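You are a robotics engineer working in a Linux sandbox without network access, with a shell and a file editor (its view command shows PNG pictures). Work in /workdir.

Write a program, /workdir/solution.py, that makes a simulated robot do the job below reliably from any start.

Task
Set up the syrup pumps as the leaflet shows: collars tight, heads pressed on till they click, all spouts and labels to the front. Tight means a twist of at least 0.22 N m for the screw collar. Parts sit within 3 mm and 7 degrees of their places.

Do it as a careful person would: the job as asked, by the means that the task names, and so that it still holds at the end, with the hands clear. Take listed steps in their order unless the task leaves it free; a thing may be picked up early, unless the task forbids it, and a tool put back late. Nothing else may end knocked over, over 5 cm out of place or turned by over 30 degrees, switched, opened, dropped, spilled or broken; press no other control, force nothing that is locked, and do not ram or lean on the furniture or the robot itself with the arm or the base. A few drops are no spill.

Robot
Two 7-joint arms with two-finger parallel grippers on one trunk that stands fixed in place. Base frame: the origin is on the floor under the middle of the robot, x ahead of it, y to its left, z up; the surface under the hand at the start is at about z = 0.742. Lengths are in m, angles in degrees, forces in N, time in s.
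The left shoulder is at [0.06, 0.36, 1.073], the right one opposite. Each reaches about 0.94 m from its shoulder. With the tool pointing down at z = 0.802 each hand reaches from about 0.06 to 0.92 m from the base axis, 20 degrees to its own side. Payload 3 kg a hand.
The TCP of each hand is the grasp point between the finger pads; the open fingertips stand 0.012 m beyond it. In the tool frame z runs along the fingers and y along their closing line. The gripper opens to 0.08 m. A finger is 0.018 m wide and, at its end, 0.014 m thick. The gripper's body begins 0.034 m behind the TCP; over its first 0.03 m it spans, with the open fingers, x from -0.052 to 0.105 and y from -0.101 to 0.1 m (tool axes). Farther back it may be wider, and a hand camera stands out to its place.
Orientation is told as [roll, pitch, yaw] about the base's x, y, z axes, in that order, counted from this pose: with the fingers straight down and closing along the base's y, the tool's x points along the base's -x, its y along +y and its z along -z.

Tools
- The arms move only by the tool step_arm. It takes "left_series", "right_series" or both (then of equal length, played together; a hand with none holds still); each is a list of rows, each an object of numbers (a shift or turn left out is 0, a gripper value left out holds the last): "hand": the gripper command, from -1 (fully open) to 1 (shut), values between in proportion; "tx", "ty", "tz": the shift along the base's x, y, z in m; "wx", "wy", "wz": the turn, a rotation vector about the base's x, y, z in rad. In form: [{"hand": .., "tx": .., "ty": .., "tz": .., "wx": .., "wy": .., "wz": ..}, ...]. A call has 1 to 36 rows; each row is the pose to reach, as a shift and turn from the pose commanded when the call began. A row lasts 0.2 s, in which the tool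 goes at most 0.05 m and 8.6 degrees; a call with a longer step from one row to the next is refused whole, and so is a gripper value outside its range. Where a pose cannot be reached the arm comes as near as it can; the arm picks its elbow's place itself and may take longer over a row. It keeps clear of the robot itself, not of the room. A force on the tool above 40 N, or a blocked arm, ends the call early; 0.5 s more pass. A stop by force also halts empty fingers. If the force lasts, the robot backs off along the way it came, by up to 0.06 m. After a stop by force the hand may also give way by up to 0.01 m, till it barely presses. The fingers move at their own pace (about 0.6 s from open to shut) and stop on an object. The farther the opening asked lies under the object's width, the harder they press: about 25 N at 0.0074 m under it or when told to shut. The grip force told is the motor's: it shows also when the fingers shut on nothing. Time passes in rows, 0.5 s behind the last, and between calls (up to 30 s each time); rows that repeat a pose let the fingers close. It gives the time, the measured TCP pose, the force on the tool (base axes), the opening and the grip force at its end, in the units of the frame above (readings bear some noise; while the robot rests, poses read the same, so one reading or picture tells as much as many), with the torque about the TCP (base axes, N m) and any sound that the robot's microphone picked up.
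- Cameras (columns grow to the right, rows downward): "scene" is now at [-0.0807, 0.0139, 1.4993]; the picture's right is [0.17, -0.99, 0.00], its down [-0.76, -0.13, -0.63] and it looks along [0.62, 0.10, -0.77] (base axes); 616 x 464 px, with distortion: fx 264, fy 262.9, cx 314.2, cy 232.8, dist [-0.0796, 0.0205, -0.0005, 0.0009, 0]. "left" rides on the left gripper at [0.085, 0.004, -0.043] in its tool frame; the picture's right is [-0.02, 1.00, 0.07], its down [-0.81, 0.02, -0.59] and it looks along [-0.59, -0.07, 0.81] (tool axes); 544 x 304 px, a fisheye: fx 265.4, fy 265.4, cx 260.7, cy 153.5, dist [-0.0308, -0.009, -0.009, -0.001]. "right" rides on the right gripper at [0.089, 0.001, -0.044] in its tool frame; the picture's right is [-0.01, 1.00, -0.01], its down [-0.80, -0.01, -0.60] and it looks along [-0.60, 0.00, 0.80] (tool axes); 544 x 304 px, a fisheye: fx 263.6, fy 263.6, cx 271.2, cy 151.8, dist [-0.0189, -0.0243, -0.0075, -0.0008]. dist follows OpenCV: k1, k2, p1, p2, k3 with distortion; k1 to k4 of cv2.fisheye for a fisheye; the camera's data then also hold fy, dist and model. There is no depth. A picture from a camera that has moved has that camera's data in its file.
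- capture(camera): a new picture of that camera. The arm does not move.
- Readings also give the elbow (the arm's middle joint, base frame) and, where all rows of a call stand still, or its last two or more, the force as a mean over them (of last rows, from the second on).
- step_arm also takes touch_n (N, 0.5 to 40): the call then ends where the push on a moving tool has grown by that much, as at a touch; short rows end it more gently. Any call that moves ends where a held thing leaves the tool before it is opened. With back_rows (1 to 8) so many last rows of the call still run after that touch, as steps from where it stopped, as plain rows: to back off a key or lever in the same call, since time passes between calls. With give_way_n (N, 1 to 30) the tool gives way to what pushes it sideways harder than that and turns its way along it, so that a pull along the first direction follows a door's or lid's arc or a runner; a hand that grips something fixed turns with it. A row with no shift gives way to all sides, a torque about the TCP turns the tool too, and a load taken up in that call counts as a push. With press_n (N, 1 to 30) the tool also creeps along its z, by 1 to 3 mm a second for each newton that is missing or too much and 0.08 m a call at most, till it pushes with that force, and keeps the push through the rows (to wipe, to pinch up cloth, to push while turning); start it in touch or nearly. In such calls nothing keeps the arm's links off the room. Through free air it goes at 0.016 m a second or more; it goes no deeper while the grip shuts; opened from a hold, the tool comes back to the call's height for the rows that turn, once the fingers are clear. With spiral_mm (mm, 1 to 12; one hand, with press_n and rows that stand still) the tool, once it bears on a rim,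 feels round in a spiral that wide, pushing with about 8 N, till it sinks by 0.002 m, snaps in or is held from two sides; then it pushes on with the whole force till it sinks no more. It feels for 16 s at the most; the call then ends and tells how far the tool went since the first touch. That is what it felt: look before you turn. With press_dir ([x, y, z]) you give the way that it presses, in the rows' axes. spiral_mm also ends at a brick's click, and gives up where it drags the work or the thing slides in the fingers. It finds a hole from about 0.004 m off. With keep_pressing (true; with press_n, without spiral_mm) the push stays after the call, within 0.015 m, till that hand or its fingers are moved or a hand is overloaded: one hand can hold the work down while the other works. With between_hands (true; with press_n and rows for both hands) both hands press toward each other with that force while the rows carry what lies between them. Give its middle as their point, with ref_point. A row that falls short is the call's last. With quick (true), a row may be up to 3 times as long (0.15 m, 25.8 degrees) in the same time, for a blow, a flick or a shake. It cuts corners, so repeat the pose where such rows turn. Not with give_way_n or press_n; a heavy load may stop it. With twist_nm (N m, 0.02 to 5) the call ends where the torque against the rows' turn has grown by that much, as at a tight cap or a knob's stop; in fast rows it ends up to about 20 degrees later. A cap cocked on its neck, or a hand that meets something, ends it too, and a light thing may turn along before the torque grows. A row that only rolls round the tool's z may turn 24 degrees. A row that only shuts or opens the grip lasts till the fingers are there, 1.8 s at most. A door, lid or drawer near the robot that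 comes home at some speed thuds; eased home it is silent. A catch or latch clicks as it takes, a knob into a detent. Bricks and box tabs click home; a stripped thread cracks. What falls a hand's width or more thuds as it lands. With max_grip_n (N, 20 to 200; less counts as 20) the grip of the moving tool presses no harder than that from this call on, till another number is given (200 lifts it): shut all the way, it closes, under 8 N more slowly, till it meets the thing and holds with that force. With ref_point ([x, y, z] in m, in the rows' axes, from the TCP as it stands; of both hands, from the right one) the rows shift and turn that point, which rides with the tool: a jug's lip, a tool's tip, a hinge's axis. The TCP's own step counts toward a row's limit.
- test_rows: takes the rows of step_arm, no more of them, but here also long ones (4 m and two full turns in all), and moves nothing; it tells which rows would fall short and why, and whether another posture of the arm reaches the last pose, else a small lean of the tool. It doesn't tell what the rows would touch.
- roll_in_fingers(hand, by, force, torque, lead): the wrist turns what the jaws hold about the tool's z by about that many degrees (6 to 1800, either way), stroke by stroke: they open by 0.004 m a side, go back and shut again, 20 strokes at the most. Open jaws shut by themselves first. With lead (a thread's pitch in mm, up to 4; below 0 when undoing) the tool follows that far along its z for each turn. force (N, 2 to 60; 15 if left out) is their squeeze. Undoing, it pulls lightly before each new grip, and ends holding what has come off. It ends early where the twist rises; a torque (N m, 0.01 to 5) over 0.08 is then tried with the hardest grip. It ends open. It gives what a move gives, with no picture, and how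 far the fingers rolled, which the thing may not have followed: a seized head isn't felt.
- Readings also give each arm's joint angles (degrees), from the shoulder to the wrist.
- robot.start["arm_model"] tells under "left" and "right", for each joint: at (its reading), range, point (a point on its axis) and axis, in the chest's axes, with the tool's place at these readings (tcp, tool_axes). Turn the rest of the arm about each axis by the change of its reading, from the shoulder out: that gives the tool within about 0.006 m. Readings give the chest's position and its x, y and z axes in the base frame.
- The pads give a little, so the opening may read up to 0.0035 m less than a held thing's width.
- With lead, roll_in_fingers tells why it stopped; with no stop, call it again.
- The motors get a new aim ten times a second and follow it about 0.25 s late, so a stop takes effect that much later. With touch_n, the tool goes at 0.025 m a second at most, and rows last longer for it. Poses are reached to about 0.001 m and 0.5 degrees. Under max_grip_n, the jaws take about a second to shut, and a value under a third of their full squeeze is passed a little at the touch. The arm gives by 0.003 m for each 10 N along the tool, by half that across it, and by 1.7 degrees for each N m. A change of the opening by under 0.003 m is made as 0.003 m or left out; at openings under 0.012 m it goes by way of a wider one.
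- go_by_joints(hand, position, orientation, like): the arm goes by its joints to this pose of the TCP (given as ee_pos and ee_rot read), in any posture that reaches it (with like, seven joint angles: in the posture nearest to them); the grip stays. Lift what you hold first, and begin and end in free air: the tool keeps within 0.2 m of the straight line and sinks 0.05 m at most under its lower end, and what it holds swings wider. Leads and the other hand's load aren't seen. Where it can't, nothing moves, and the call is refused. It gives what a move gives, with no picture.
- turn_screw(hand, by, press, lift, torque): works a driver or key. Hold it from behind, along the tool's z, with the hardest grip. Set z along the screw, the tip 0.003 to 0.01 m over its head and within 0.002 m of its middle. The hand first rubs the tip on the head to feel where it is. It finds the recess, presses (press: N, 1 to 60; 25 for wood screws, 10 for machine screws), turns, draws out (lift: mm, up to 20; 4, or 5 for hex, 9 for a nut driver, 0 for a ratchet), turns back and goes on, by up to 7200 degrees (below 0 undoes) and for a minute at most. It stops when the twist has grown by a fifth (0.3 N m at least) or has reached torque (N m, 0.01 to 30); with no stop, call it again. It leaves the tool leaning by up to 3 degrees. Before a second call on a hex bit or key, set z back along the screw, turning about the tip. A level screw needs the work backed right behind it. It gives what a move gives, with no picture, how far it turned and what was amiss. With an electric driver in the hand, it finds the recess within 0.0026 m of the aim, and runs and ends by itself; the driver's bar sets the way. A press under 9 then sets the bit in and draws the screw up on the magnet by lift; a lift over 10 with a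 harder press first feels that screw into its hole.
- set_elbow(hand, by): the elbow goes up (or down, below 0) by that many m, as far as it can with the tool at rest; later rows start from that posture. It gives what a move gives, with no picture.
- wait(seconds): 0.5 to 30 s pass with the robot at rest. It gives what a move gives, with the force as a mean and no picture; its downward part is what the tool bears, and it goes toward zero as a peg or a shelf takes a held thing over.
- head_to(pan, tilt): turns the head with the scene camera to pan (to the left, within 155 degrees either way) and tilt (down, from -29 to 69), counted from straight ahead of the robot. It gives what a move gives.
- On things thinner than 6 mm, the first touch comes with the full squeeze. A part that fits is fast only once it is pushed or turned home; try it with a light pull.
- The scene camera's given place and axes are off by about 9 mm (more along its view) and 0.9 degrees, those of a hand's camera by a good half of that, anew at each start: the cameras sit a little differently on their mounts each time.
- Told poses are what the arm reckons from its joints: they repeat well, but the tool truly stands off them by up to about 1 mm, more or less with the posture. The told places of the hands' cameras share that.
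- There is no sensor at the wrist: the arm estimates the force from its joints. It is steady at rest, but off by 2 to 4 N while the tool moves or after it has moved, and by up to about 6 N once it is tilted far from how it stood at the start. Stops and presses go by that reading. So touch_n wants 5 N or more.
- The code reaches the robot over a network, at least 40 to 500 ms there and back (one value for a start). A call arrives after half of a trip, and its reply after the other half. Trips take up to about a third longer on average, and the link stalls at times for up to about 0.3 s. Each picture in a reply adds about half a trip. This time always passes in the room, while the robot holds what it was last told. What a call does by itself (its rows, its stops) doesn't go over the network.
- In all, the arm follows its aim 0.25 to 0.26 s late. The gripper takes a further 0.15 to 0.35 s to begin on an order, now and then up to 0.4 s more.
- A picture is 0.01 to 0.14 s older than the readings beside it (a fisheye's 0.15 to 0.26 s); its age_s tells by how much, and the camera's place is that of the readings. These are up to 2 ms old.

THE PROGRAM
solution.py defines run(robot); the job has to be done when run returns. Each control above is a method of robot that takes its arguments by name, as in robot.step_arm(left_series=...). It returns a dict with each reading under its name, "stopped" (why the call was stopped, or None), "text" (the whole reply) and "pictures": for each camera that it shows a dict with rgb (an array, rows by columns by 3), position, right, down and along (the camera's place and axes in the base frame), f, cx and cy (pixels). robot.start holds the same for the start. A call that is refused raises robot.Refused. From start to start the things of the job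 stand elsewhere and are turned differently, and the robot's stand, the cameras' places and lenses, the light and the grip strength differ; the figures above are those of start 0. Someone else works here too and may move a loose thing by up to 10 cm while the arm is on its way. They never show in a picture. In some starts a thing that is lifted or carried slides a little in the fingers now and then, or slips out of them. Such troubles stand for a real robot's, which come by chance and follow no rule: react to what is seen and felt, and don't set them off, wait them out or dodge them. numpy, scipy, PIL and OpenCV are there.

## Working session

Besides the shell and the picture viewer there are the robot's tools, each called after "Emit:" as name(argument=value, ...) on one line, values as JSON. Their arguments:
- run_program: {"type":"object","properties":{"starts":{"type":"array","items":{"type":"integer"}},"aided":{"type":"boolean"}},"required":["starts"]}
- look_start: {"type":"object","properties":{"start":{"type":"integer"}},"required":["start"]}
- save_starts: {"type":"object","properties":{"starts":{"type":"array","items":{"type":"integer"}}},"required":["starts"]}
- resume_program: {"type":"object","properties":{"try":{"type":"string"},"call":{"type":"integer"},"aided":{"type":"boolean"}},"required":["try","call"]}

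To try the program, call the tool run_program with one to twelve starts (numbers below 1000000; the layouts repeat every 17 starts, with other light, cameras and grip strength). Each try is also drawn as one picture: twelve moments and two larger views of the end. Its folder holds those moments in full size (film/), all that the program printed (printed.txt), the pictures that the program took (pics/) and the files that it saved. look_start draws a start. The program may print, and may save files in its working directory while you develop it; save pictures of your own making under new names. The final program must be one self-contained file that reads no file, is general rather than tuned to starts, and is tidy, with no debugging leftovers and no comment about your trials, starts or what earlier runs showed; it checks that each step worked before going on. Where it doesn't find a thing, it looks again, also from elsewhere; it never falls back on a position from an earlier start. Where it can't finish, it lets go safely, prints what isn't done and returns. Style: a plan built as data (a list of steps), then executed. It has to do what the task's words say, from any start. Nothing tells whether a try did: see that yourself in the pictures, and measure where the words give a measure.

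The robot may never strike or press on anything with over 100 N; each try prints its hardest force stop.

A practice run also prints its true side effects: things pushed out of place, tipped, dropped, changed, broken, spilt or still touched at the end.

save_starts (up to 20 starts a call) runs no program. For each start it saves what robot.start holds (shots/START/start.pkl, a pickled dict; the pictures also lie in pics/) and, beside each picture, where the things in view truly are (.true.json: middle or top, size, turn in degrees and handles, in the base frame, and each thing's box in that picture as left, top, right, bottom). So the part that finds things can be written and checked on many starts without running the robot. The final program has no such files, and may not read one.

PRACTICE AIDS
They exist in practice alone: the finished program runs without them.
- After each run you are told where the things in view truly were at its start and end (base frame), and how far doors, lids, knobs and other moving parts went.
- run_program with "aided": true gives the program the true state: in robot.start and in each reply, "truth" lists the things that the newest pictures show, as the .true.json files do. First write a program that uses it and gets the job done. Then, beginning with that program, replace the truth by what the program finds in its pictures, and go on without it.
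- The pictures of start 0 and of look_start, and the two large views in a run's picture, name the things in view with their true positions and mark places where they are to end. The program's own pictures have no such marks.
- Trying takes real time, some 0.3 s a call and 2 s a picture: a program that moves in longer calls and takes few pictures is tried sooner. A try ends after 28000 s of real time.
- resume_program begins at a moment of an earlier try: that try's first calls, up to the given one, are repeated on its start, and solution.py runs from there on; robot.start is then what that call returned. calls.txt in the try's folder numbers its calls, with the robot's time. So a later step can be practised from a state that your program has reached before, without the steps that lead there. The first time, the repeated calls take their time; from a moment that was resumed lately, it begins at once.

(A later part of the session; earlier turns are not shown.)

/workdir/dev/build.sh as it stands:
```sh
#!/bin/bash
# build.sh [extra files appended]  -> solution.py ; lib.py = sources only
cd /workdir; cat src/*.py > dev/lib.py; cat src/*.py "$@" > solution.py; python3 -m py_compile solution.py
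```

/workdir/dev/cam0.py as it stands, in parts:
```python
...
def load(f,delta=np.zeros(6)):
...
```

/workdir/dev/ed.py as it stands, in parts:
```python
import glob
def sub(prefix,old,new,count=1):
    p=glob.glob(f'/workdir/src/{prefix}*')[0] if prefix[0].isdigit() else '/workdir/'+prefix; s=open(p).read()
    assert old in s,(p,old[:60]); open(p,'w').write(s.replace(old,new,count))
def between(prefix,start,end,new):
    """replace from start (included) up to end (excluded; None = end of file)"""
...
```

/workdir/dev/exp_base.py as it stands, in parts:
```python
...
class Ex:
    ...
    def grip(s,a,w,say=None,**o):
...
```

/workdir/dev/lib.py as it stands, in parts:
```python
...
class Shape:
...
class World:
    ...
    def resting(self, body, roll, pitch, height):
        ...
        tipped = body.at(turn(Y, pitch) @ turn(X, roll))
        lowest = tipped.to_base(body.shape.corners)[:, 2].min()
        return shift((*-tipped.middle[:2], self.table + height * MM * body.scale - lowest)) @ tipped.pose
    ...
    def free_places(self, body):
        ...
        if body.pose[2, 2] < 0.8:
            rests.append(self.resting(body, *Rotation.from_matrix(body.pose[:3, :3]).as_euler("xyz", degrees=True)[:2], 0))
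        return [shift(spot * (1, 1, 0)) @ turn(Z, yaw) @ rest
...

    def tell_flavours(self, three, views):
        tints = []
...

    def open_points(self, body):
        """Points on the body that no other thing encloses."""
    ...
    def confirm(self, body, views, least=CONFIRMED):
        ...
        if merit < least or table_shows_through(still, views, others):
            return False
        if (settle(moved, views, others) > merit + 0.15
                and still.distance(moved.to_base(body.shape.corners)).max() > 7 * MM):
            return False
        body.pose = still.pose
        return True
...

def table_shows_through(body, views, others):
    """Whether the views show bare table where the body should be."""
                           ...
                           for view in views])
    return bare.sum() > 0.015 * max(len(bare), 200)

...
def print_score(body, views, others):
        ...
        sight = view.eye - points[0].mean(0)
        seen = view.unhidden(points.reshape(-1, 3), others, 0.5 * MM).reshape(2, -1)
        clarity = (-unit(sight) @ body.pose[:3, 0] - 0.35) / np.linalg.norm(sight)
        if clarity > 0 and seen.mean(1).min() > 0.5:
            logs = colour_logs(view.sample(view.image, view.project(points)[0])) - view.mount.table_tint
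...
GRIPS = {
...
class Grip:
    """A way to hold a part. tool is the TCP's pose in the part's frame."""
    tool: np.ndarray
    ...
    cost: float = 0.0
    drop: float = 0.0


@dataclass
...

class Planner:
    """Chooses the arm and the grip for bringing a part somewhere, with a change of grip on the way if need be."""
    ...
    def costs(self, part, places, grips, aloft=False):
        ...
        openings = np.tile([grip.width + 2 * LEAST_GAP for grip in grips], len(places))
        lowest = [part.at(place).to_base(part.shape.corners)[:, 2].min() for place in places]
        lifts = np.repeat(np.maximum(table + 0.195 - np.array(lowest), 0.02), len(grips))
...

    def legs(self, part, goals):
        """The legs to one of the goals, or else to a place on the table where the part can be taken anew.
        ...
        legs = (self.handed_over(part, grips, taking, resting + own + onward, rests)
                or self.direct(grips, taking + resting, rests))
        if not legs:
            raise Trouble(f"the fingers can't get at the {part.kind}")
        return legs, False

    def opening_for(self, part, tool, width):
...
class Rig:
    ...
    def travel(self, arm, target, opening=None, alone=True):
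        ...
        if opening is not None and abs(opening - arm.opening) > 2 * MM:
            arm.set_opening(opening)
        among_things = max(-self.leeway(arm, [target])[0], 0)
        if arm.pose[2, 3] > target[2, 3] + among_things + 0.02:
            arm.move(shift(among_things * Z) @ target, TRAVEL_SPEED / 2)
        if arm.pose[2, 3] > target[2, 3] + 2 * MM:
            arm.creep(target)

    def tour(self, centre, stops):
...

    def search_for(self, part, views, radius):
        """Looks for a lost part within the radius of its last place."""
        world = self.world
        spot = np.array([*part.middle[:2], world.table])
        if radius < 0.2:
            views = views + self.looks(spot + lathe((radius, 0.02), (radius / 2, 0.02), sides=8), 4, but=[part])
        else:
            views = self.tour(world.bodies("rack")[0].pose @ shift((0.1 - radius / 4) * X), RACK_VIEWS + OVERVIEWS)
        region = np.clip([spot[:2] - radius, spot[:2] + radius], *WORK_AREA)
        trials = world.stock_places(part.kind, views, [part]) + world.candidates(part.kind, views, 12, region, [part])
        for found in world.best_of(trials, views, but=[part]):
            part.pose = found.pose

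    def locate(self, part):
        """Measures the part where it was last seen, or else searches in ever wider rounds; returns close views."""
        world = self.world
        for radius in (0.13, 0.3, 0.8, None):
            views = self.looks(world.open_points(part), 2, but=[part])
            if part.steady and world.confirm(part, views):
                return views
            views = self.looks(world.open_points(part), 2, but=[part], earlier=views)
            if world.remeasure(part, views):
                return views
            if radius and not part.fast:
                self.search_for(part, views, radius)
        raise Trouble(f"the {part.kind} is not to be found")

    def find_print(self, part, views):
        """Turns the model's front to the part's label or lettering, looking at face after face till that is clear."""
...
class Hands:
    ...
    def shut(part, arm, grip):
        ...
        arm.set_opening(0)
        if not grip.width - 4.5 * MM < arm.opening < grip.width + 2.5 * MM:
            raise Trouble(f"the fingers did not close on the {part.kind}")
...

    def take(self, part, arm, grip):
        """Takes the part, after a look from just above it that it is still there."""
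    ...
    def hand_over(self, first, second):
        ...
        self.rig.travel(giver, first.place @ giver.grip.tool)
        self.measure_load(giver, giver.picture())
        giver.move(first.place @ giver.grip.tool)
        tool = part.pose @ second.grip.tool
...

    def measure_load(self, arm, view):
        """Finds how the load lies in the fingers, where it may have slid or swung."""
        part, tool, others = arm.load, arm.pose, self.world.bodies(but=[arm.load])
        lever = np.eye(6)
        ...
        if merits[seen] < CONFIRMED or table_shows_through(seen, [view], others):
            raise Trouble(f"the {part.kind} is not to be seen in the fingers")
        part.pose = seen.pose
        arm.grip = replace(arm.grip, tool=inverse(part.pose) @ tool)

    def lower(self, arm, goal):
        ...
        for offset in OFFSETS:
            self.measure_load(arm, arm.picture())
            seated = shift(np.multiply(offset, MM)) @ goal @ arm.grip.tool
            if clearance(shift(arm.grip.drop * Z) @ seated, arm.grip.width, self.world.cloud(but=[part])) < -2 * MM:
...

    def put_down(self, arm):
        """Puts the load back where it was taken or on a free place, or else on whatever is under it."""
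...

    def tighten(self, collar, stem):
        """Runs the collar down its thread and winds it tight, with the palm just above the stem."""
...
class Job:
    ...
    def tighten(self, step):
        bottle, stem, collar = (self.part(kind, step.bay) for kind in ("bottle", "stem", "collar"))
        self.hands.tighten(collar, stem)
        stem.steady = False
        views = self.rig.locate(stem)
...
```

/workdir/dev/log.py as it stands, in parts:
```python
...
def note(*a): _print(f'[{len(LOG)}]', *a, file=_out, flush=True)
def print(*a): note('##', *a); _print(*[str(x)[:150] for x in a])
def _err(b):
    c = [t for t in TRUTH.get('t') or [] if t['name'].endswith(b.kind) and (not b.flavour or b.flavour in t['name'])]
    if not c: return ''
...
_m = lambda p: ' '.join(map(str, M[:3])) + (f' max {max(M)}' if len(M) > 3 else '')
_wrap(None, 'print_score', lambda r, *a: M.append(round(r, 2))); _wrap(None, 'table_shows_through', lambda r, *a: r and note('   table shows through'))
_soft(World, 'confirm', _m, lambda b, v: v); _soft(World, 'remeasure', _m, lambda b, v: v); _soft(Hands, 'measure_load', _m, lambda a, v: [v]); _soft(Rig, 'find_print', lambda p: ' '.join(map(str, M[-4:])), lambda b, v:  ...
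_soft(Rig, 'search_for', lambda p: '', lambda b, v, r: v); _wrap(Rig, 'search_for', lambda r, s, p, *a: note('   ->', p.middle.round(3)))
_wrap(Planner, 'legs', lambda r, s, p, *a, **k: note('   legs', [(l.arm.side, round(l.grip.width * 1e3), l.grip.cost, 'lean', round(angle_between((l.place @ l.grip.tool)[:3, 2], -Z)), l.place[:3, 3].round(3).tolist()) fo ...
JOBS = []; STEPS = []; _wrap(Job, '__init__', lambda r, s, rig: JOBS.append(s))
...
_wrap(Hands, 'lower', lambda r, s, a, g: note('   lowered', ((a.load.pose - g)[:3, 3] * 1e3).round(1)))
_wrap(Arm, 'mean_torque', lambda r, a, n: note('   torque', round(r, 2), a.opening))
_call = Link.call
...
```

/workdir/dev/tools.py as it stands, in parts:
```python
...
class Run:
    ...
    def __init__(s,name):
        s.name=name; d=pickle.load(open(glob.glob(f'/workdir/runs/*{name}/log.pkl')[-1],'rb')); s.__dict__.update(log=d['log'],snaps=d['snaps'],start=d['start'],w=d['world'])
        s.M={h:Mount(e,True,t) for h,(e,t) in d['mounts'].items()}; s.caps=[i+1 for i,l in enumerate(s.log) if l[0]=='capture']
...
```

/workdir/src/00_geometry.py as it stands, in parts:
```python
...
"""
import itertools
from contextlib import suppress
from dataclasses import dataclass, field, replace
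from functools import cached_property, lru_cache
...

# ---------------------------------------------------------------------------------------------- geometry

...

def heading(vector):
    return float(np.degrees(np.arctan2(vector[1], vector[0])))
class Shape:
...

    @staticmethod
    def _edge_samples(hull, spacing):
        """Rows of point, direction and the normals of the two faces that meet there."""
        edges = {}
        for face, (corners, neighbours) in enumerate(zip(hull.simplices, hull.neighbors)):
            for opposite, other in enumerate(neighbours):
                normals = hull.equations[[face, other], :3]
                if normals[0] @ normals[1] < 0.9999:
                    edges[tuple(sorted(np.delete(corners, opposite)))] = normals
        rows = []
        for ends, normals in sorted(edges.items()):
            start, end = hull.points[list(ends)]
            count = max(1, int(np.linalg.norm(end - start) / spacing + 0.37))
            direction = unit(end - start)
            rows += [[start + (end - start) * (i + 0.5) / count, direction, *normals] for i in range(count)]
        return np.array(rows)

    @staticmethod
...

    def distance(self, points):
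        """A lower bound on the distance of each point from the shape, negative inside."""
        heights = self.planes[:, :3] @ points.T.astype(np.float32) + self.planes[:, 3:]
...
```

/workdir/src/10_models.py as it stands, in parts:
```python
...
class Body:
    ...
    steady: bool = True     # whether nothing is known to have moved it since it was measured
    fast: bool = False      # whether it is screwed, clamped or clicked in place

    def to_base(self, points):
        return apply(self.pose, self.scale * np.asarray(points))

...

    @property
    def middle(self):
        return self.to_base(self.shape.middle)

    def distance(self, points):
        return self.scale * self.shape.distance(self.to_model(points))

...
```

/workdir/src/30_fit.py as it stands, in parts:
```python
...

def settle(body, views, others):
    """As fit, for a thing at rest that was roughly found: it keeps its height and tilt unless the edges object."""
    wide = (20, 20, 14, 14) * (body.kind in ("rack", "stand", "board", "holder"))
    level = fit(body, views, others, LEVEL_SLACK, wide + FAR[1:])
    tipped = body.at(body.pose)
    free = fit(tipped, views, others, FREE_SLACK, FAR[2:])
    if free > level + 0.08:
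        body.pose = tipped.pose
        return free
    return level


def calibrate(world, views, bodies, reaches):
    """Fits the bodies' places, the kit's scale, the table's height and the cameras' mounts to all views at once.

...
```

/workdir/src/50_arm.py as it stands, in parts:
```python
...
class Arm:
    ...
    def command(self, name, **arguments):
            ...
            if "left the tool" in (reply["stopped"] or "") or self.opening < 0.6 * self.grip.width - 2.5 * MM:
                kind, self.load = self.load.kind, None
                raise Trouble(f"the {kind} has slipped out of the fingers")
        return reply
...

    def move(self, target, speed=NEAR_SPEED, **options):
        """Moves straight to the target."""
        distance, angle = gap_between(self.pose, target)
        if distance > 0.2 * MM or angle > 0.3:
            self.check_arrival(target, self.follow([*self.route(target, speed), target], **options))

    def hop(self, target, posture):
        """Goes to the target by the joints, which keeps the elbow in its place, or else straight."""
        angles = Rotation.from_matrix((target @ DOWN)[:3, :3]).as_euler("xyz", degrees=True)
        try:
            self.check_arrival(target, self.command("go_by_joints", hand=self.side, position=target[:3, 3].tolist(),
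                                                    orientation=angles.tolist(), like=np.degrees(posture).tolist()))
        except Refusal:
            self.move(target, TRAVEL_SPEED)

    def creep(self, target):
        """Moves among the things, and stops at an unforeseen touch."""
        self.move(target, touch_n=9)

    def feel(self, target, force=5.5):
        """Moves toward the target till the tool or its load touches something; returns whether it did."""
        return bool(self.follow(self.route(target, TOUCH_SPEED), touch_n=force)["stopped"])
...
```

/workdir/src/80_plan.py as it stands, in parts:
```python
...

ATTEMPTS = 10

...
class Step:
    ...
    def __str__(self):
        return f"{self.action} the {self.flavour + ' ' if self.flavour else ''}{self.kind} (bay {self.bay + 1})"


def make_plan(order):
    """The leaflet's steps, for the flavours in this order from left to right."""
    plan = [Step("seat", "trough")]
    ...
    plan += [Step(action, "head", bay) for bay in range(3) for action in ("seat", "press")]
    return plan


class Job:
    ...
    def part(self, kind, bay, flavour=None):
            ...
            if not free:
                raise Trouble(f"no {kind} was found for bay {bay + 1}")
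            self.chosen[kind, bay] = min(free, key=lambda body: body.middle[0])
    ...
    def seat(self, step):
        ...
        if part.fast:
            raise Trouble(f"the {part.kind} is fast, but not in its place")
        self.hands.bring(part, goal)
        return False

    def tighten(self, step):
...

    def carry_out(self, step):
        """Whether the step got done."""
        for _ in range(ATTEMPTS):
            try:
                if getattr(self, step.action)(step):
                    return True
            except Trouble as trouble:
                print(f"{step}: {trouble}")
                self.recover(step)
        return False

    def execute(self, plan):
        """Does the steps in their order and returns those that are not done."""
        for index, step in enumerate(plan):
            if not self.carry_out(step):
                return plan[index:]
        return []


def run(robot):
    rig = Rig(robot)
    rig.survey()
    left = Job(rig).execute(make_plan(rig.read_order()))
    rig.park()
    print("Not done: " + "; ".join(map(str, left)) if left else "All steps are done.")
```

```bash
cd /workdir && cp -r src tmp/src_ctx4 && cd dev && cat > /tmp/e.py <<'E'
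from ed import *
sub('00','import itertools\n','import itertools\nimport warnings\n')
sub('00','''# ---------------------------------------------------------------------------------------------- geometry''','''class Impasse(Trouble):
    """No way is seen to go on with a step as things lie now."""


# ---------------------------------------------------------------------------------------------- geometry''')
sub('00','''def heading(vector):''','''def roll_pitch_yaw(matrix):
    with warnings.catch_warnings():
        warnings.simplefilter("ignore")
        return Rotation.from_matrix(matrix[:3, :3]).as_euler("xyz", degrees=True)


def heading(vector):''')
sub('10','''    fast: bool = False      # whether it is screwed, clamped or clicked in place
''','''    fast: bool = False      # whether it is screwed, clamped or clicked in place
    fallen: bool = False    # whether it has fallen and is yet to be found
    tint: np.ndarray = None
''')
sub('10','''    def distance(self, points):
        return self.scale''','''    @property
    def corners(self):
        return self.to_base(self.shape.corners)

    def distance(self, points):
        return self.scale''')
between('30','def settle','def calibrate','''def settle(body, views, others):
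    """As fit, for a thing at rest that was roughly found: it keeps its height and tilt unless it is clearly propped up."""
    wide = (20, 20, 14, 14) * (body.kind in ("rack", "stand", "board", "holder"))
    level = fit(body, views, others, LEVEL_SLACK, wide + FAR[1:])
    tipped = body.at(body.pose)
    free = fit(tipped, views, others, FREE_SLACK, FAR[2:])
    before, after = body.corners[:, 2], tipped.corners[:, 2]
    if free > level + 0.08 and np.abs(after - before).max() > 4 * MM and after.min() > before.min() - 2.5 * MM:
        body.pose = tipped.pose
        return free
    return level


''')
sub('40','tipped.to_base(body.shape.corners)[:, 2].min()','tipped.corners[:, 2].min()')
sub('40','*Rotation.from_matrix(body.pose[:3, :3]).as_euler("xyz", degrees=True)[:2]','*roll_pitch_yaw(body.pose)[:2]')
sub('40','''        if (settle(moved, views, others) > merit + 0.15
                and still.distance(moved.to_base(body.shape.corners)).max() > 7 * MM):''','''        if settle(moved, views, others) > merit + 0.15 and still.distance(moved.corners).max() > 7 * MM:''')
sub('40','others, 0.5 * MM).reshape(2, -1)','others, 1.5 * MM).reshape(2, -1)')
sub('40','seen.mean(1).min() > 0.5','seen.mean(1).min() > 0.6')
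between('40','    def tell_flavours','    def open_points','''    def tint_of(self, body, views, but=()):
        points, others = probe_points(body, 6 * MM, 200)[0], self.bodies(but=[body, *but])
        logs = np.vstack([colour_logs(view.sample(view.image, view.project(points)[0]))[view.unhidden(points, others)]
                          - view.mount.table_tint for view in nearest_views(views, body, others)])
        strength = np.linalg.norm(logs[:, :2], axis=1)
        return np.median(logs[strength >= np.percentile(strength, 40)], axis=0)

    def tell_flavours(self, three, views):
        for body in three:
            body.tint = self.tint_of(body, views)
        for body, flavour in zip(three, flavours_of([body.tint for body in three])):
            body.flavour = flavour

    def find_again(self, part, views, region):
        """Looks for the part within the region, and for the other parts that have left their places there."""
        lost = [part] + [body for body in self.bodies(*GRIPS, but=[part]) if not body.fast
                         and np.all(body.middle[:2] == np.clip(body.middle[:2], *region))
                         and table_shows_through(body, views, self.bodies(but=[body]), share=0.15)]
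        while lost:
            body = lost[0]
            trials = self.stock_places(body.kind, views, lost) + self.candidates(body.kind, views, 12, region, lost)
            found = self.best_of(trials, views, sum(other.kind == body.kind for other in lost), lost)
            if body.tint is not None:
                found.sort(key=lambda trial: np.linalg.norm(self.tint_of(trial, views, lost) - body.tint))
            if found:
                body.pose, body.fallen = found[0].pose, False
            lost.pop(0).steady = False

''')
sub('40','def table_shows_through(body, views, others):','def table_shows_through(body, views, others, share=0.015):')
sub('40','bare.sum() > 0.015 *','bare.sum() > share *')
between('50','    def move(self','    def creep','''    def move(self, target, speed=NEAR_SPEED, **options):
        """Moves straight to the target. After a press the rows count from too deep, so a second go may be needed."""
        for least_distance, least_angle in ((0.2 * MM, 0.3), (3 * MM, 3)):
            distance, angle = gap_between(self.pose, target)
            if distance < least_distance and angle < least_angle:
                return
            reply = self.follow([*self.route(target, speed), target], **options)
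            if reply["stopped"]:
                break
        self.check_arrival(target, reply)

    def hop(self, target, posture):
        """Goes to the target by the joints, which keeps the elbow in its place, or else straight."""
        try:
            reply = self.command("go_by_joints", hand=self.side, position=target[:3, 3].tolist(),
                                 orientation=roll_pitch_yaw(target @ DOWN).tolist(), like=np.degrees(posture).tolist())
            self.check_arrival(target, reply)
        except Refusal:
            self.move(target, TRAVEL_SPEED)

''')
sub('50','''                kind, self.load = self.load.kind, None
                raise Trouble(f"the {kind} has slipped out of the fingers")''','''                part, self.load = self.load, None
                part.fallen = True
                raise Trouble(f"the {part.kind} has slipped out of the fingers")''')
sub('55','''    """A way to hold a part. tool is the TCP's pose in the part's frame."""''','''    """A way to hold a part. tool is the TCP's pose in the part's frame; in a rough grip the part may turn."""''')
sub('55','''    drop: float = 0.0
''','''    drop: float = 0.0
    rough: bool = False
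''')
sub('55','class Planner:','''def rough_grips(part):
    """Ways to pinch the part from above just as it lies, to get it out of a tight spot."""
    shape, grips = part.shape, []
    cloud, skin = part.to_base(shape.cloud), part.to_base(shape.skin)
    for point, yaw in itertools.product([part.middle, *cloud[::len(cloud) // 10]], range(0, 360, 15)):
        frame = shift(point * (1, 1, 0)) @ turn(Z, yaw)
        heights = cloud[np.abs((cloud - point) @ frame[:3, 0]) < 5 * MM, 2]
        low = max(heights.min() + 1.3 * MM, heights.mean() - 9 * MM)
        for lean in range(-45, 46, 15):
            tool = frame @ shift(low * Z) @ turn(Y, lean) @ shift(np.array([-9 * np.sign(lean), 0, FINGERTIP]) * MM) @ DOWN
            x, y, z = apply(inverse(tool), skin).T
            between = np.flatnonzero((np.abs(x) < 10.5 * MM) & (np.abs(z - 3 * MM) < 10.5 * MM))
            if not len(between):
                continue
            y, facing = y[between], shape.skin_normals[between] @ part.pose[:3, :3].T @ tool[:3, 1]
            square = min(facing[y > y.max() - 4 * MM].max(), -facing[y < y.min() + 4 * MM].min())
            tool, width = tool @ shift((y.min() + y.max()) / 2 * Y), np.ptp(y)
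            opening = width + 2 * LEAST_GAP
            if square > 0.8 and opening < FULL_OPENING and clearance(tool, opening, cloud) > 1 * MM:
                cost = 15 * (1 - square) + 50 * np.linalg.norm((tool[:3, 3] - skin.mean(0))[:2])
                grips.append(Grip(inverse(part.pose) @ tool, width, cost, rough=True))
    return grips


class Planner:''')
sub('55','part.at(place).to_base(part.shape.corners)[:, 2].min()','part.at(place).corners[:, 2].min()')
sub('55','''                or self.direct(grips, taking + resting, rests))
        if not legs:
            raise Trouble(f"the fingers can't get at the {part.kind}")
        return legs, False
''','''                or self.direct(grips, taking + resting, rests) or self.pulled_clear(part, rests))
        if not legs:
            raise Impasse(f"the fingers can't get at the {part.kind}")
        return legs, False
''')
sub('55','''    def legs(self''','''    def pulled_clear(self, part, rests):
        """The cheapest leg in a rough grip to one of the rests, if there is one."""
        grips = rough_grips(part)
        if not grips:
            return []
        taking = self.costs(part, [part.pose], grips) + [grip.cost for grip in grips]
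        best = np.argsort(taking.min((0, 1)))[:20]
        grips = [grips[i] for i in best]
        return self.direct(grips, taking[..., best] + self.costs(part, rests, grips), rests)

    def legs(self''')
between('60','    def search_for','    def find_print','''    def search_for(self, part, views, radius):
        """Looks for a lost part within the radius of its last place."""
        world = self.world
        spot = np.array([*part.middle[:2], world.table])
        if radius < 0.2:
            views = views + self.looks(spot + lathe((radius, 0.02), (radius / 2, 0.02), sides=8), 5, but=[part])
        else:
            views = self.tour(world.bodies("rack")[0].pose @ shift((0.1 - radius / 4) * X), RACK_VIEWS + OVERVIEWS)
        world.find_again(part, views, np.clip([spot[:2] - radius, spot[:2] + radius], *WORK_AREA))

    def locate(self, part):
        """Measures the part where it was last seen, or else searches in ever wider rounds; returns close views."""
        world, views = self.world, []
        for radius in (0.13, 0.3, 0.8, None):
            if not part.fallen:
                views = self.looks(world.open_points(part), 2, but=[part])
                if part.steady and world.confirm(part, views):
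                    return views
                views = self.looks(world.open_points(part), 2, but=[part], earlier=views)
                if world.remeasure(part, views):
                    return views
            if radius and not part.fast:
                self.search_for(part, views, radius)
        raise Impasse(f"the {part.kind} is not to be found")

''')
between('70','''        if not grip.width - 4.5''','    def take(','''        if not grip.width * (0.6 if grip.rough else 1) - 4.5 * MM < arm.opening < grip.width + 2.5 * MM:
            raise Trouble(f"the fingers did not close on the {part.kind}")
        slip = (inverse(part.pose @ grip.tool) @ arm.pose)[:3, 3] * (1, 0, 1)
        arm.load, arm.grip = part, replace(grip, tool=grip.tool @ shift(slip))

''')
between('70','    def put_down','    @staticmethod\n    def upright_tool','''    def set_down(self, arm, place):
        """Lowers the load onto the table at the place and lets it go."""
        part = arm.load
        self.rig.travel(arm, shift(35 * MM * Z) @ place @ arm.grip.tool)
        if not arm.grip.rough and self.measure_load(arm):
            arm.creep(shift(15 * MM * Z) @ place @ arm.grip.tool)
        arm.feel(shift(-1.5 * MM * Z) @ place @ arm.grip.tool)
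        self.let_go(arm)
        part.pose, part.steady = place, False

    def put_down(self, arm):
        """Puts the load back where it was taken or on a free place, or else on whatever is under it."""
        part, arm.grip = arm.load, replace(arm.grip, drop=0.0)
        places = [self.origin, *self.world.free_places(part)]
        costs = self.planner.costs(part, places, [arm.grip])[self.rig.arms.index(arm), :, 0]
        costs[0] += -2 if self.origin[2, 2] > 0.99 and not arm.grip.rough else np.inf
        with suppress(Trouble):
            if np.isinf(costs.min()):
                self.rig.travel(arm, shift((places[1] - part.pose)[:3, 3] * (1, 1, 0)) @ arm.pose)
            elif costs.argmin():
                self.set_down(arm, places[costs.argmin()])
            else:
                self.lower(arm, self.origin)
                self.let_go(arm)
        if arm.load is not None:
            arm.feel(shift((self.world.table - arm.pose[2, 3]) * Z) @ arm.pose)
            self.let_go(arm)

    def bring(self, part, goal):
        """Brings the part to its seat, or to where it can be taken in a better grip. A head is pressed on at once."""
        legs, seated = self.planner.legs(part, [goal @ turn(Z, spin) for spin in SEATS[part.kind].spins])
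        self.take(part, legs[0].arm, legs[0].grip)
        if len(legs) > 1:
            self.hand_over(*legs)
        arm, place, clicks = legs[-1].arm, legs[-1].place, self.rig.link.clicks
        if not seated:
            self.set_down(arm, place)
            return
        self.lower(arm, place)
        if part.kind == "head":
            arm.press_down(CLICK_FORCE)
            part.fast, part.steady = self.rig.link.clicks > clicks, False
        self.let_go(arm)
        if part.kind != "head" or part.fast:
            part.pose = pose(place[:3, :3], (*part.pose[:2, 3], place[2, 3]))

''')
sub('70','''        self.measure_load(giver, giver.picture())
''','''        if not self.measure_load(giver):
            raise Trouble(f"the {part.kind} is not to be seen in the fingers")
''')
sub('70','''    def measure_load(self, arm, view):
        """Finds how the load lies in the fingers, where it may have slid or swung."""
        part, tool, others = arm.load, arm.pose, self.world.bodies(but=[arm.load])''','''    def measure_load(self, arm):
        """Finds how the load lies in the fingers, where it may have slid or swung; returns whether it is seen."""
        part, view, tool, others = arm.load, arm.picture(), arm.pose, self.world.bodies(but=[arm.load])''')
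sub('70','''            raise Trouble(f"the {part.kind} is not to be seen in the fingers")
        part.pose = seen.pose
        arm.grip = replace(arm.grip, tool=inverse(part.pose) @ tool)
''','''            return False
        part.pose = seen.pose
        arm.grip = replace(arm.grip, tool=inverse(part.pose) @ tool)
        return True
''')
sub('70','''            self.measure_load(arm, arm.picture())
''','''            if not self.measure_load(arm):
                raise Trouble(f"the {part.kind} is not to be seen in the fingers")
''')
between('70','    @staticmethod\n    def wind_up','    def tighten','''    @staticmethod
    def wind_up(arm):
        """Grips the collar and turns it on bit by bit; returns the greatest twist that it then bore at rest.

        The torque reading has an offset, which is taken with the fingers open before and after."""
        arm.follow([arm.aim @ turn(Z, angle) for angle in (1, 2, 3)])
        start, opening, offset, torques = arm.aim, arm.opening, arm.mean_torque(10), []
        arm.set_opening(0)
        for angle in range(10, 56, 5):
            arm.follow([start @ turn(Z, part) for part in range(angle - 4 if torques else 1, angle + 1)])
            torques.append(arm.mean_torque(7))
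            if len(torques) > 1 and np.mean(torques[-2:]) - offset > TIGHT + 0.12:
                break
        arm.set_opening(opening)
        return np.convolve(torques, [0.5, 0.5], "valid").max() - (offset + arm.mean_torque(10)) / 2

''')
sub('70','''        arm.set_opening(opening)
        arm.move(self.upright_tool(arm, point))
        if not self.wind_up(arm):
            raise Trouble("the collar does not come tight")
''','''        arm.set_opening(opening)
        for margin in (0.09, 0.06, 0.04):
            arm.move(self.upright_tool(arm, point))
            if self.wind_up(arm) > TIGHT + margin:
                return
        raise Trouble("the collar does not come tight")
''')
E
python3 /tmp/e.py; grep -n "to_base(.*shape.corners)" ../src/*
```

```text
../src/40_world.py:68:        lowest = tipped.to_base(body.shape.corners)[:, 2].min()
../src/40_world.py:192:                and still.distance(moved.to_base(body.shape.corners)).max() > 7 * MM):
../src/55_planning.py:82:        lowest = [part.at(place).to_base(part.shape.corners)[:, 2].min() for place in places]Traceback (most recent call last):
  File "/tmp/e.py", line 1, in <module>
    from ed import *
ModuleNotFoundError: No module named 'ed'
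```

```bash
cd /workdir/dev && export PYTHONPATH=/workdir/dev && python3 /tmp/e.py && cat > /tmp/e2.py <<'E'
from ed import *
sub('80','ATTEMPTS = 10','ATTEMPTS = 14\nPUMP = ("bottle", "stem", "collar", "head")')
sub('80','''{self.kind} (bay {self.bay + 1})"
''','''{self.kind} (bay {self.bay + 1})"

    def builds_on(self, earlier):
        return self.bay == earlier.bay and (self.kind == earlier.kind or {self.kind, earlier.kind} <= set(PUMP))
''')
sub('80','''    return plan

''','''    plan += [replace(step, action="check") for step in plan if step.kind in ("trough", "plate", "bottle")]
    return plan

''')
sub('80','''            raise Trouble(f"no {kind} was found for bay {bay + 1}")''','''            raise Impasse(f"no {kind} was found for bay {bay + 1}")''')
sub('80','''            raise Trouble(f"the {part.kind} is fast, but not in its place")
        self.hands.bring(part, goal)
        return False
''','''            raise Impasse(f"the {part.kind} is fast, but not in its place")
        self.hands.bring(part, goal)
        return False

    def check(self, step):
        """Sees that later steps have left the part in its seat, or else seats it again."""
        return self.seat(step)
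''')
between('80','    def carry_out',None,'''    def carry_out(self, step):
        """Whether the step got done. It is given up at the second impasse."""
        impasses = 0
        for _ in range(ATTEMPTS):
            try:
                if getattr(self, step.action)(step):
                    return True
            except Trouble as trouble:
                print(f"{step}: {trouble}")
                self.recover(step)
                impasses += isinstance(trouble, Impasse)
                if impasses == 2:
                    break
        return False

    def work_through(self, steps):
        """Does the steps in their order, but for those that build on one that failed; returns those not done."""
        undone = []
        for step in steps:
            if any(step.builds_on(earlier) for earlier in undone) or not self.carry_out(step):
                undone.append(step)
        return undone

    def execute(self, plan):
        """Works through the plan, kind by kind. What fails is tried again once more things are out of the way."""
        undone = []
        for _, steps in itertools.groupby(plan, key=lambda step: (step.kind, step.action == "check")):
            ready = [step for step in steps if not any(step.builds_on(earlier) for earlier in undone)]
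        return undone


def run(robot):
    rig = Rig(robot)
    job = Job(rig)
    undone = ["the whole job"]
    try:
        rig.survey()
        undone = make_plan(rig.read_order())
        job.execute(undone)
    except Trouble as trouble:
        print(trouble)
    finally:
        job.free_hands()
        with suppress(Trouble):
            rig.park()
        print("Not done: " + "; ".join(map(str, undone)) if undone else "All steps are done.")
''')
between('80','    def work_through','def run(robot)','''    def execute(self, plan):
        """Does the steps in their order and strikes them off the plan.

        A step that fails is put off, with those that build on it: first till the other parts of its kind are out
        of the way, then till the end."""
        rounds = [list(steps) for _, steps in itertools.groupby(plan, key=lambda step: step.kind)]
        for step in [step for steps in rounds for step in 2 * steps] + plan:
            if step in plan and not any(map(step.builds_on, plan[:plan.index(step)])) and self.carry_out(step):
                plan.remove(step)


''')
sub('dev/log.py',"_soft(Hands, 'measure_load', _m, lambda a, v: [v])","_soft(Hands, 'measure_load', _m, lambda a: [type('V', (), {'call': len(LOG) + 1})])")
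sub('dev/log.py',"lambda r, *a: r and note('   table shows through')","lambda r, b, *a, **k: r and note('   table shows through', b.kind)")
sub('dev/log.py',"_wrap(Arm, 'mean_torque', lambda r, a, n: note('   torque', round(r, 2), a.opening))","TQ = []; _wrap(Arm, 'mean_torque', lambda r, a, n: TQ.append(f'{r:.2f}'))\n_wind = Hands.wind_up\ndef _wound(a): TQ.clear(); r = _wind(a); note('   wind_up %.2f:' % r, *TQ); return r\nHands.wind_up = staticmethod(_wound)")
sub('dev/log.py',"l.grip.cost, 'lean'","round(l.grip.cost, 1), 'rough' if l.grip.rough else 'lean'")
sub('dev/log.py',"def print(*a): note('##', *a); _print(*[str(x)[:150] for x in a])","def print(*a):\n    note('##', *a)\n    if not str(a[0]).startswith(('seat', 'tigh', 'press', 'check')): _print(*[str(x)[:150] for x in a])")
E
python3 /tmp/e2.py; cd ..; dev/build.sh dev/log.py; tail -60 src/80_plan.py; cat tmp/tp.py; cat tmp/tf.py; cat dev/par.sh
```

```text
            head.fast = self.hands.press(head) < home + 2.5 * MM or head.fast
            head.steady = False
        return head.fast

    def recover(self, step):
        """Frees the hands, and trusts no place that the step may have changed."""
        for kind in (step.kind, SEATS[step.kind].base):
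            if (kind, step.bay) in self.chosen:
                self.chosen[kind, step.bay].steady = False
        self.free_hands()

    def free_hands(self):
        for arm in self.rig.arms:
            with suppress(Trouble):
                if arm.load is not None:
                    self.hands.put_down(arm)
                else:
                    arm.set_opening(min(arm.opening + 8 * MM, FULL_OPENING))

    def carry_out(self, step):
        """Whether the step got done. It is given up at the second impasse."""
        impasses = 0
        for _ in range(ATTEMPTS):
            try:
                if getattr(self, step.action)(step):
                    return True
            except Trouble as trouble:
                print(f"{step}: {trouble}")
                self.recover(step)
                impasses += isinstance(trouble, Impasse)
                if impasses == 2:
                    break
        return False

    def execute(self, plan):
        """Does the steps in their order and strikes them off the plan.

        A step that fails is put off, with those that build on it: first till the other parts of its kind are out
        of the way, then till the end."""
        rounds = [list(steps) for _, steps in itertools.groupby(plan, key=lambda step: step.kind)]
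        for step in [step for steps in rounds for step in 2 * steps] + plan:
            if step in plan and not any(map(step.builds_on, plan[:plan.index(step)])) and self.carry_out(step):
                plan.remove(step)


def run(robot):
    rig = Rig(robot)
    job = Job(rig)
    undone = ["the whole job"]
    try:
        rig.survey()
        undone = make_plan(rig.read_order())
        job.execute(undone)
    except Trouble as trouble:
        print(trouble)
    finally:
        job.free_hands()
        with suppress(Trouble):
            rig.park()
        print("Not done: " + "; ".join(map(str, undone)) if undone else "All steps are done.")
import sys; sys.path.insert(0,'dev')
from tools import *
class Fake:
    Refused=KeyError
    def __init__(s): s.start=pickle.load(open('shots/0/start.pkl','rb'))
for n in map(int,sys.argv[1:]):
    W,V,T=load_cal(n); W.known=load_found(n); W.find_table(V); rig=Rig(Fake()); rig.world=W; rig.planner.world=W; job=Job(rig); o=[]; t0=time.time()
    for b in W.bodies('plate','bottle'):
        t=[t for t in truth_bodies(T) if t.kind==b.kind and t.flavour==b.flavour]
        if t: b.pose=t[0].pose
    for st in make_plan(FLAVOURS):
        if st.action!='seat': continue
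        p=job.part(st.kind,st.bay,st.flavour); g=job.hands.seat_pose(p.kind,job.part(SEATS[p.kind].base,st.bay),st.bay)
        try:
            L,ok=rig.planner.legs(p,[g@turn(Z,s) for s in SEATS[p.kind].spins]); o.append(p.kind[:2]+(':' if ok else f'~{L[-1].place[:2,3].round(2)}')+'>'.join(f'{l.arm.side[0].upper()}{l.grip.width*1e3:.0f}'+(f'/{angle_between((l.place@l.grip.tool)[:3,2],-Z):.0f}').replace('/0','') for l in L))
        except Trouble: o.append(p.kind[:2]+':XXX'+str(np.isfinite(rig.planner.costs(p,[p.pose],grips_of(p.kind,p.scale))).sum((1,2))))
        p.pose=g@shift(-7*MM*Z*(p.kind=='collar'))
    print(n%17,*o,round(time.time()-t0),flush=True)
import sys; sys.path.insert(0,'dev')
from tools import *
for n in map(int,sys.argv[1:]):
    W,V,T=load_cal(n); t0=time.time(); W.find_table(V); W.known+=W.find_leaflet(V); o=[]; line=f'{n} '+str(len(W.known)-1)
    for k,c in [('bottle',3),('stand',1),('holder',1),('board',1),('trough',1),('plate',3),('stem',3),('collar',3),('head',3)]:
        W.gather(k,c,V); f=W.bodies(k)
        if len(f)<c: o.append(f'MISS {k}')
        if f: line+=f' {k[:3]} {f[-1].merit[0]:.2f}/{W.runner_up:.2f}'.replace('0.','')
        if k in PRINTS and len(f)==3: W.tell_flavours(f,V); line+='(%.1f %.1f)'%W.margins
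    for b in W.known[2:]:
        e=err(b,T)
        if e is not None and b.kind in PRINTS: e[3]=(e[3]+45)%90-45
        if e is not None and (np.abs(e)>(2.5,2.5,2.5,4,5)).any(): o.append(f'\n   {b.flavour} {b.kind} {e} {np.round(b.merit,2)}')
    print(line,round(time.time()-t0),'s',*o,flush=True)
    pickle.dump([(b.kind,b.flavour,b.pose,b.scale) for b in W.known],open(f'tmp/found{n}.pkl','wb'))
#!/bin/bash
# par.sh script args... : splits args over two processes
export OMP_NUM_THREADS=1 OPENBLAS_NUM_THREADS=1; s=$1; shift; a=("$@"); h=$(( (${#a[@]}+1)/2 ))
python3 $s ${a[@]:0:$h} > tmp/o1 2>&1 & python3 $s ${a[@]:$h} > tmp/o2 2>&1; wait; cat tmp/o1; grep -q Traceback tmp/o1 || cat tmp/o2
```

```bash
cd /workdir && export PYTHONPATH=/workdir/dev && python3 - <<'E'
from ed import *
sub('80','''        self.hands.tighten(collar, stem)
''','''        bottle.fast = True
        self.hands.tighten(collar, stem)
''')
sub('tmp/tf.py','''        if f: line+=f' {k[:3]} {f[-1].merit[0]:.2f}/{W.runner_up:.2f}'.replace('0.','')\n''','')
sub('tmp/tf.py',"; line+='(%.1f %.1f)'%W.margins","")
sub('tmp/tf.py'," {np.round(b.merit,2)}","")
E
dev/build.sh dev/log.py; cat > tmp/t.py <<'E'
import sys; sys.path.insert(0,'/workdir/dev')
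from tools import *
for name,c in (('019_start8',237),('019_start0',169)):
    r=Run(name); W,p,V=r.at(c+3,'find_print')
    class F: start=r.start; Refused=KeyError
    rig=Rig(F); rig.world=rig.planner.world=W
    t0=time.time(); g=rough_grips(p); print(p.middle,len(g),time.time()-t0)
    try:
        L=rig.planner.pulled_clear(p,W.free_places(p))[0]; T=p.pose@L.grip.tool; print(L.arm.side,L.grip.width,L.grip.cost,angle_between(T[:3,2],-Z),T[:3,3],L.place[:3,3],time.time()-t0)
    except IndexError: print('none')
E
python3 tmp/t.py; dev/par.sh tmp/tf.py 34 35 36 20 21 22 23 24 25 26 27 28 29 30 31
```

```text
Traceback (most recent call last):
  File "/workdir/tmp/tf.py", line 2, in <module>
    from tools import *
  File "/workdir/dev/tools.py", line 2, in <module>
    import lib
  File "/workdir/dev/lib.py", line 15, in <module>
    import cv2
ModuleNotFoundError: No module named 'cv2'Traceback (most recent call last):
  File "/workdir/tmp/t.py", line 2, in <module>
    from tools import *
  File "/workdir/dev/tools.py", line 2, in <module>
    import lib
  File "/workdir/dev/lib.py", line 15, in <module>
    import cv2
ModuleNotFoundError: No module named 'cv2'
```

```bash
cd /workdir && cat > dev/e <<'E'
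#!/bin/bash
# dev/e <<E ... E : run an edit script (sub, between) and rebuild with the logger
cd /workdir/dev; (echo "from ed import *"; cat) | python3 - && /workdir/dev/build.sh dev/log.py
E
chmod +x dev/e
python3 tmp/t.py; dev/par.sh tmp/tf.py 34 35 36 20 21 22 23 24 25 26 27 28 29 30 31
```

```text
[ 0.58158065 -0.31013158  0.77107979] 1008 0.6344132423400879
none
[ 0.57805768 -0.26708094  0.74998963] 1196 1.0283665657043457
none
34 1 63 s 
   None head [-273.6 -105.4    0.3   55.4    0. ]
35 1 44 s
36 1 52 s
20 1 49 s
21 1 48 s
22 1 43 s 
   honey plate [ 1.1 -0.  -0.2 -4.8  0. ]
23 1 46 s
24 1 47 s
25 1 47 s
26 1 44 s
27 1 45 s
28 1 47 s
29 1 44 s
30 1 50 s
31 1 45 s 
   None head [  -0.1   -3.     3.7 -155.1   89.2]
```

```bash
cd /workdir && cat >> dev/tools.py <<'E'
def fake_rig(r,W):
    class F: start=r.start; Refused=KeyError
    rig=Rig(F); rig.world=rig.planner.world=W
    for a,h in zip(rig.arms,r.homes): a.home=h; a.mount=r.M[a.side]
    return rig
E
sed -i "s/start=d\['start'\],w=d\['world'\])/start=d['start'],w=d['world'],homes=d.get('homes'))/" dev/tools.py
cat > tmp/t.py <<'E'
import sys; sys.path.insert(0,'/workdir/dev')
from tools import *
ims=[]
for name,c in (('019_start8',270),('019_start0',190)):
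    r=Run(name); W,p,V=r.at(c+3,'find_print'); rig=fake_rig(r,W)
    t0=time.time(); g=rough_grips(p); print(p.middle,len(g),time.time()-t0)
    c=rig.planner.costs(p,[p.pose],g); print(np.isfinite(c).sum((1,2)),time.time()-t0)
    cl=np.array([clearance(p.pose@x.tool,x.width+2*LEAST_GAP,W.cloud(but=[p])) for x in g]); print(np.sort(cl)[::-1][:12], p.corners[:,2].min()-W.table, [ (b.kind,b.to_model(p.middle).round(3)) for b in W.bodies('stand','holder')])
    ims+=[overlay(v,[p]+W.bodies(but=[p]),2,crop=(520,400)) for v in V[:2]]
grid(ims,2,'tmp/a.png')
E
python3 tmp/t.py
```

```text
[ 0.65664113 -0.28578632  0.7534805 ] 1210 0.7501959800720215
[0 4] 3.1448469161987305
[ 0.0079595   0.00630284  0.00173616  0.00142984  0.00105027  0.00089886 -0.00006276 -0.00301296 -0.00471611 -0.00472677 -0.00472677 -0.00472677] -0.0002730795665993879 [('stand', array([-0.06 , -0.013,  0.005])), ('holder', array([0.084, 0.014, 0.005]))]
[ 0.57789748 -0.26753599  0.74998961] 1174 0.4256572723388672
[0 0] 3.020003318786621
[ 0.00135222 -0.00117724 -0.00170083 -0.00405025 -0.00543297 -0.00558332 -0.00675409 -0.00705471 -0.00713114 -0.00750469 -0.00798441 -0.00861586] 0.002947692409643987 [('stand', array([-0.035, -0.053,  0.008])), ('holder', array([0.054, 0.003, 0.008]))]
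```

View /workdir/tmp/a.png

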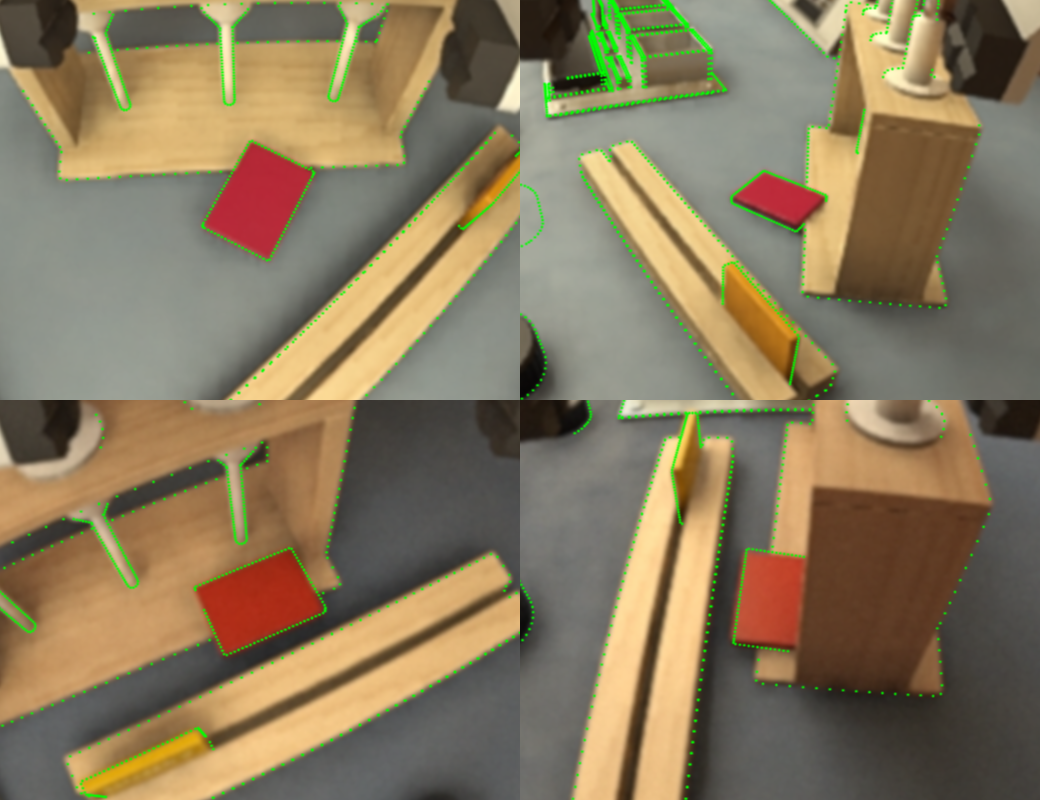

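```bash
cd /workdir && dev/e <<'E'
between('55','def rough_grips','class Planner','''def rough_grip(part, x, y, z, yaw, lean, roll):
    """The grip with the fingertips' lower edge at this point (mm, from the part's middle), if it would hold."""
    tool = (shift(part.middle + np.array([x, y, z]) * MM) @ turn(Z, yaw) @ turn(X, roll) @ turn(Y, lean)
            @ shift(np.array([np.clip(-lean, -9, 9), 0, FINGERTIP]) * MM) @ DOWN)
    tool = inverse(part.pose) @ tool
    skin = apply(inverse(tool), part.scale * part.shape.skin)
    between = np.abs(skin - 3 * MM * Z)[:, ::2].max(1) < 9 * MM
    if not between.any():
        return None
    across, facing = skin[between, 1], part.shape.skin_normals[between] @ tool[:3, 1]
    low, high = across.min(), across.max()
    square = min(facing[across > high - 3 * MM].max(), -facing[across < low + 3 * MM].min())
    tool, opening = tool @ shift((low + high) / 2 * Y), high - low + 2 * LEAST_GAP
    if square < 0.8 or opening > FULL_OPENING or clearance(tool, opening, part.scale * part.shape.cloud) < 1 * MM:
        return None
    bite = FINGERTIP * MM - skin[between, 2].min()
    cost = 15 * (1 - square) + 50 * abs(skin[:, 0].mean()) + 2 * rises(bite, 6 * MM, 2 * MM)
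    return Grip(tool, high - low, cost, rough=True)


''')
between('55','    def pulled_clear','    def legs(self','''    def pulled_clear(self, part, rests):
        """A leg to one of the rests in any grip that gets at the part. Random grips are varied toward more room."""
        picker, cloud = np.random.default_rng(0), self.world.cloud(but=[part])
        points = (picker.choice(part.to_base(part.shape.cloud), 3000) - part.middle) / MM
        trials, found = np.hstack([points, picker.uniform(-1, 1, (3000, 3)) * (180, 50, 15)]), []
        for _ in range(7):
            fresh = [(trial, grip) for trial in trials for grip in [rough_grip(part, *trial)] if grip]
            tools = np.array([part.pose @ grip.tool for _, grip in fresh]).reshape(-1, 4, 4)
            for i in np.flatnonzero(np.max([arm.spare(tools) for arm in self.arms], 0) > 8):
                opening = fresh[i][1].width + 2 * LEAST_GAP
                room = min(clearance(tools[i], opening, cloud), 2.5 * MM,
                           gripper_cloud(tools[i], opening)[:, 2].min() - self.world.table + 1.5 * MM)
                found.append((fresh[i][1].cost - 2 * room / MM, *fresh[i]))
            found.sort(key=lambda entry: entry[0])
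            best = list({(entry[1][3] // 30, entry[1][4] // 30): entry for entry in reversed(found)}.values())
            best = sorted(best, key=lambda entry: entry[0])[:12]
            if not best:
                return []
            trials = np.repeat([trial for _, trial, _ in best], 80, axis=0)
            trials += picker.normal(size=trials.shape) * picker.uniform(size=(len(trials), 1)) * (6, 6, 2, 12, 8, 4)
        grips = [grip for _, _, grip in best]
        taking = self.costs(part, [part.pose], grips) + [grip.cost for grip in grips]
        return self.direct(grips, taking + self.costs(part, rests, grips), rests)

''')
E
cat > tmp/t.py <<'E'
import sys; sys.path.insert(0,'/workdir/dev')
from tools import *
import lib
oc=Planner.costs
def costs(s,p,pl,g,**k):
    r=oc(s,p,pl,g,**k)
    if len(pl)==1: print('  ',np.round([clearance(p.pose@x.tool,x.width+2*LEAST_GAP,s.world.cloud(but=[p]))*1e3 for x in g],1),np.isfinite(r).sum((1,2)))
    return r
Planner.costs=costs
for name,c,rm in (('019_start8',270,()),('019_start0',190,()),('019_start0',190,('plate',)),('019_start0',190,('plate','stem'))):
    r=Run(name); W,p,V=r.at(c+3,'find_print'); rig=fake_rig(r,W); W.known=[b for b in W.known if b is p or b.kind not in rm]
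    t0=time.time()
    try:
        L=rig.planner.pulled_clear(p,W.free_places(p))[0]; T=p.pose@L.grip.tool; print(L.arm.side,L.grip.width,L.grip.cost,angle_between(T[:3,2],-Z),T[:3,3],L.place[:3,3],time.time()-t0)
    except IndexError: print('none',time.time()-t0)
E
python3 tmp/t.py
```

```text
   [ 3.3  2.5  3.2  0.4 -0.2 -3.2 -4.2 -4.2 -5.4 -6.2 -8.4 -9.3] [0 3]
right 0.0392814720624365 1.7130414696095246 17.185677367225168 [ 0.64831906 -0.27205926  0.76408801] [ 0.50276108 -0.06199126  0.75278795] 12.76095962524414
   [  1.2   1.3   1.6  -0.   -3.2  -6.   -6.   -7.8  -8.7  -9.   -9.5 -15.7] [0 0]
none 13.779513120651245
   [  1.2   1.3   1.6  -0.   -2.1  -5.   -5.8  -5.9  -7.9  -8.3 -11.  -14.2] [0 0]
none 12.928552389144897
   [  1.2   1.3   1.6  -0.   -2.1  -5.   -5.8  -5.9  -7.9  -8.2  -8.3 -11.6] [0 0]
none 11.141544818878174
```

```bash
cd /workdir && cat > tmp/t2.py <<'E'
import sys; sys.path.insert(0,'/workdir/dev')
from tools import *
oc=Planner.costs
def costs(s,p,pl,g,**k):
    r=oc(s,p,pl,g,**k)
    if len(pl)==1:
        st=s.world.bodies('stand')[0]
        for x in g[:5]:
            T=p.pose@x.tool; cl=apply(inverse(T),s.world.cloud(but=[p])); d=gripper_shape(round((x.width+.007)*1e3)).distance(cl)
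            print(round(x.width*1e3),round(x.cost,1),(st.to_model(T[:3,3])*1e3).round(),(st.pose[:3,:3].T@T[:3,2]).round(2),[a.spare([T,shift(.19*Z)@T,T@shift(-.06*Z)]).round() for a in s.arms],round((gripper_cloud(T,x.width)[:,2].min()-s.world.table)*1e3,1),(cl[d.argmin()]*1e3).round(),d.min())
    return r
Planner.costs=costs
r=Run('019_start0'); W,p,V=r.at(193,'find_print'); rig=fake_rig(r,W)
rig.planner.pulled_clear(p,W.free_places(p))
E
python3 tmp/t2.py
```

```text
53 0.7 [-47. -53.  22.] [ 0.47 -0.13 -0.87] [array([37., 54., 47.]), array([-13.,  32.,  -5.])] 0.4 [ 9. 36. 13.] 0.0012295041
53 0.8 [-46. -53.  23.] [ 0.48 -0.11 -0.87] [array([36., 54., 48.]), array([-15.,  30.,  -9.])] -0.4 [-57.  21. -67.] 0.0012563542
53 0.9 [-46. -53.  23.] [ 0.49 -0.13 -0.86] [array([36., 54., 47.]), array([-15.,  28.,  -9.])] -1.4 [-58.  21. -66.] 0.0016356595
53 0.8 [-43. -53.  22.] [ 0.48 -0.14 -0.87] [array([36., 54., 47.]), array([-14.,  30.,  -6.])] -1.6 [-56.  17. -68.] -9.4249845e-06
51 0.3 [-55. -55.  21.] [ 0.76  0.1  -0.64] [array([36., 55., 46.]), array([14., 31., 18.])] 2.4 [-10. -53. -37.] -0.0031798854
```

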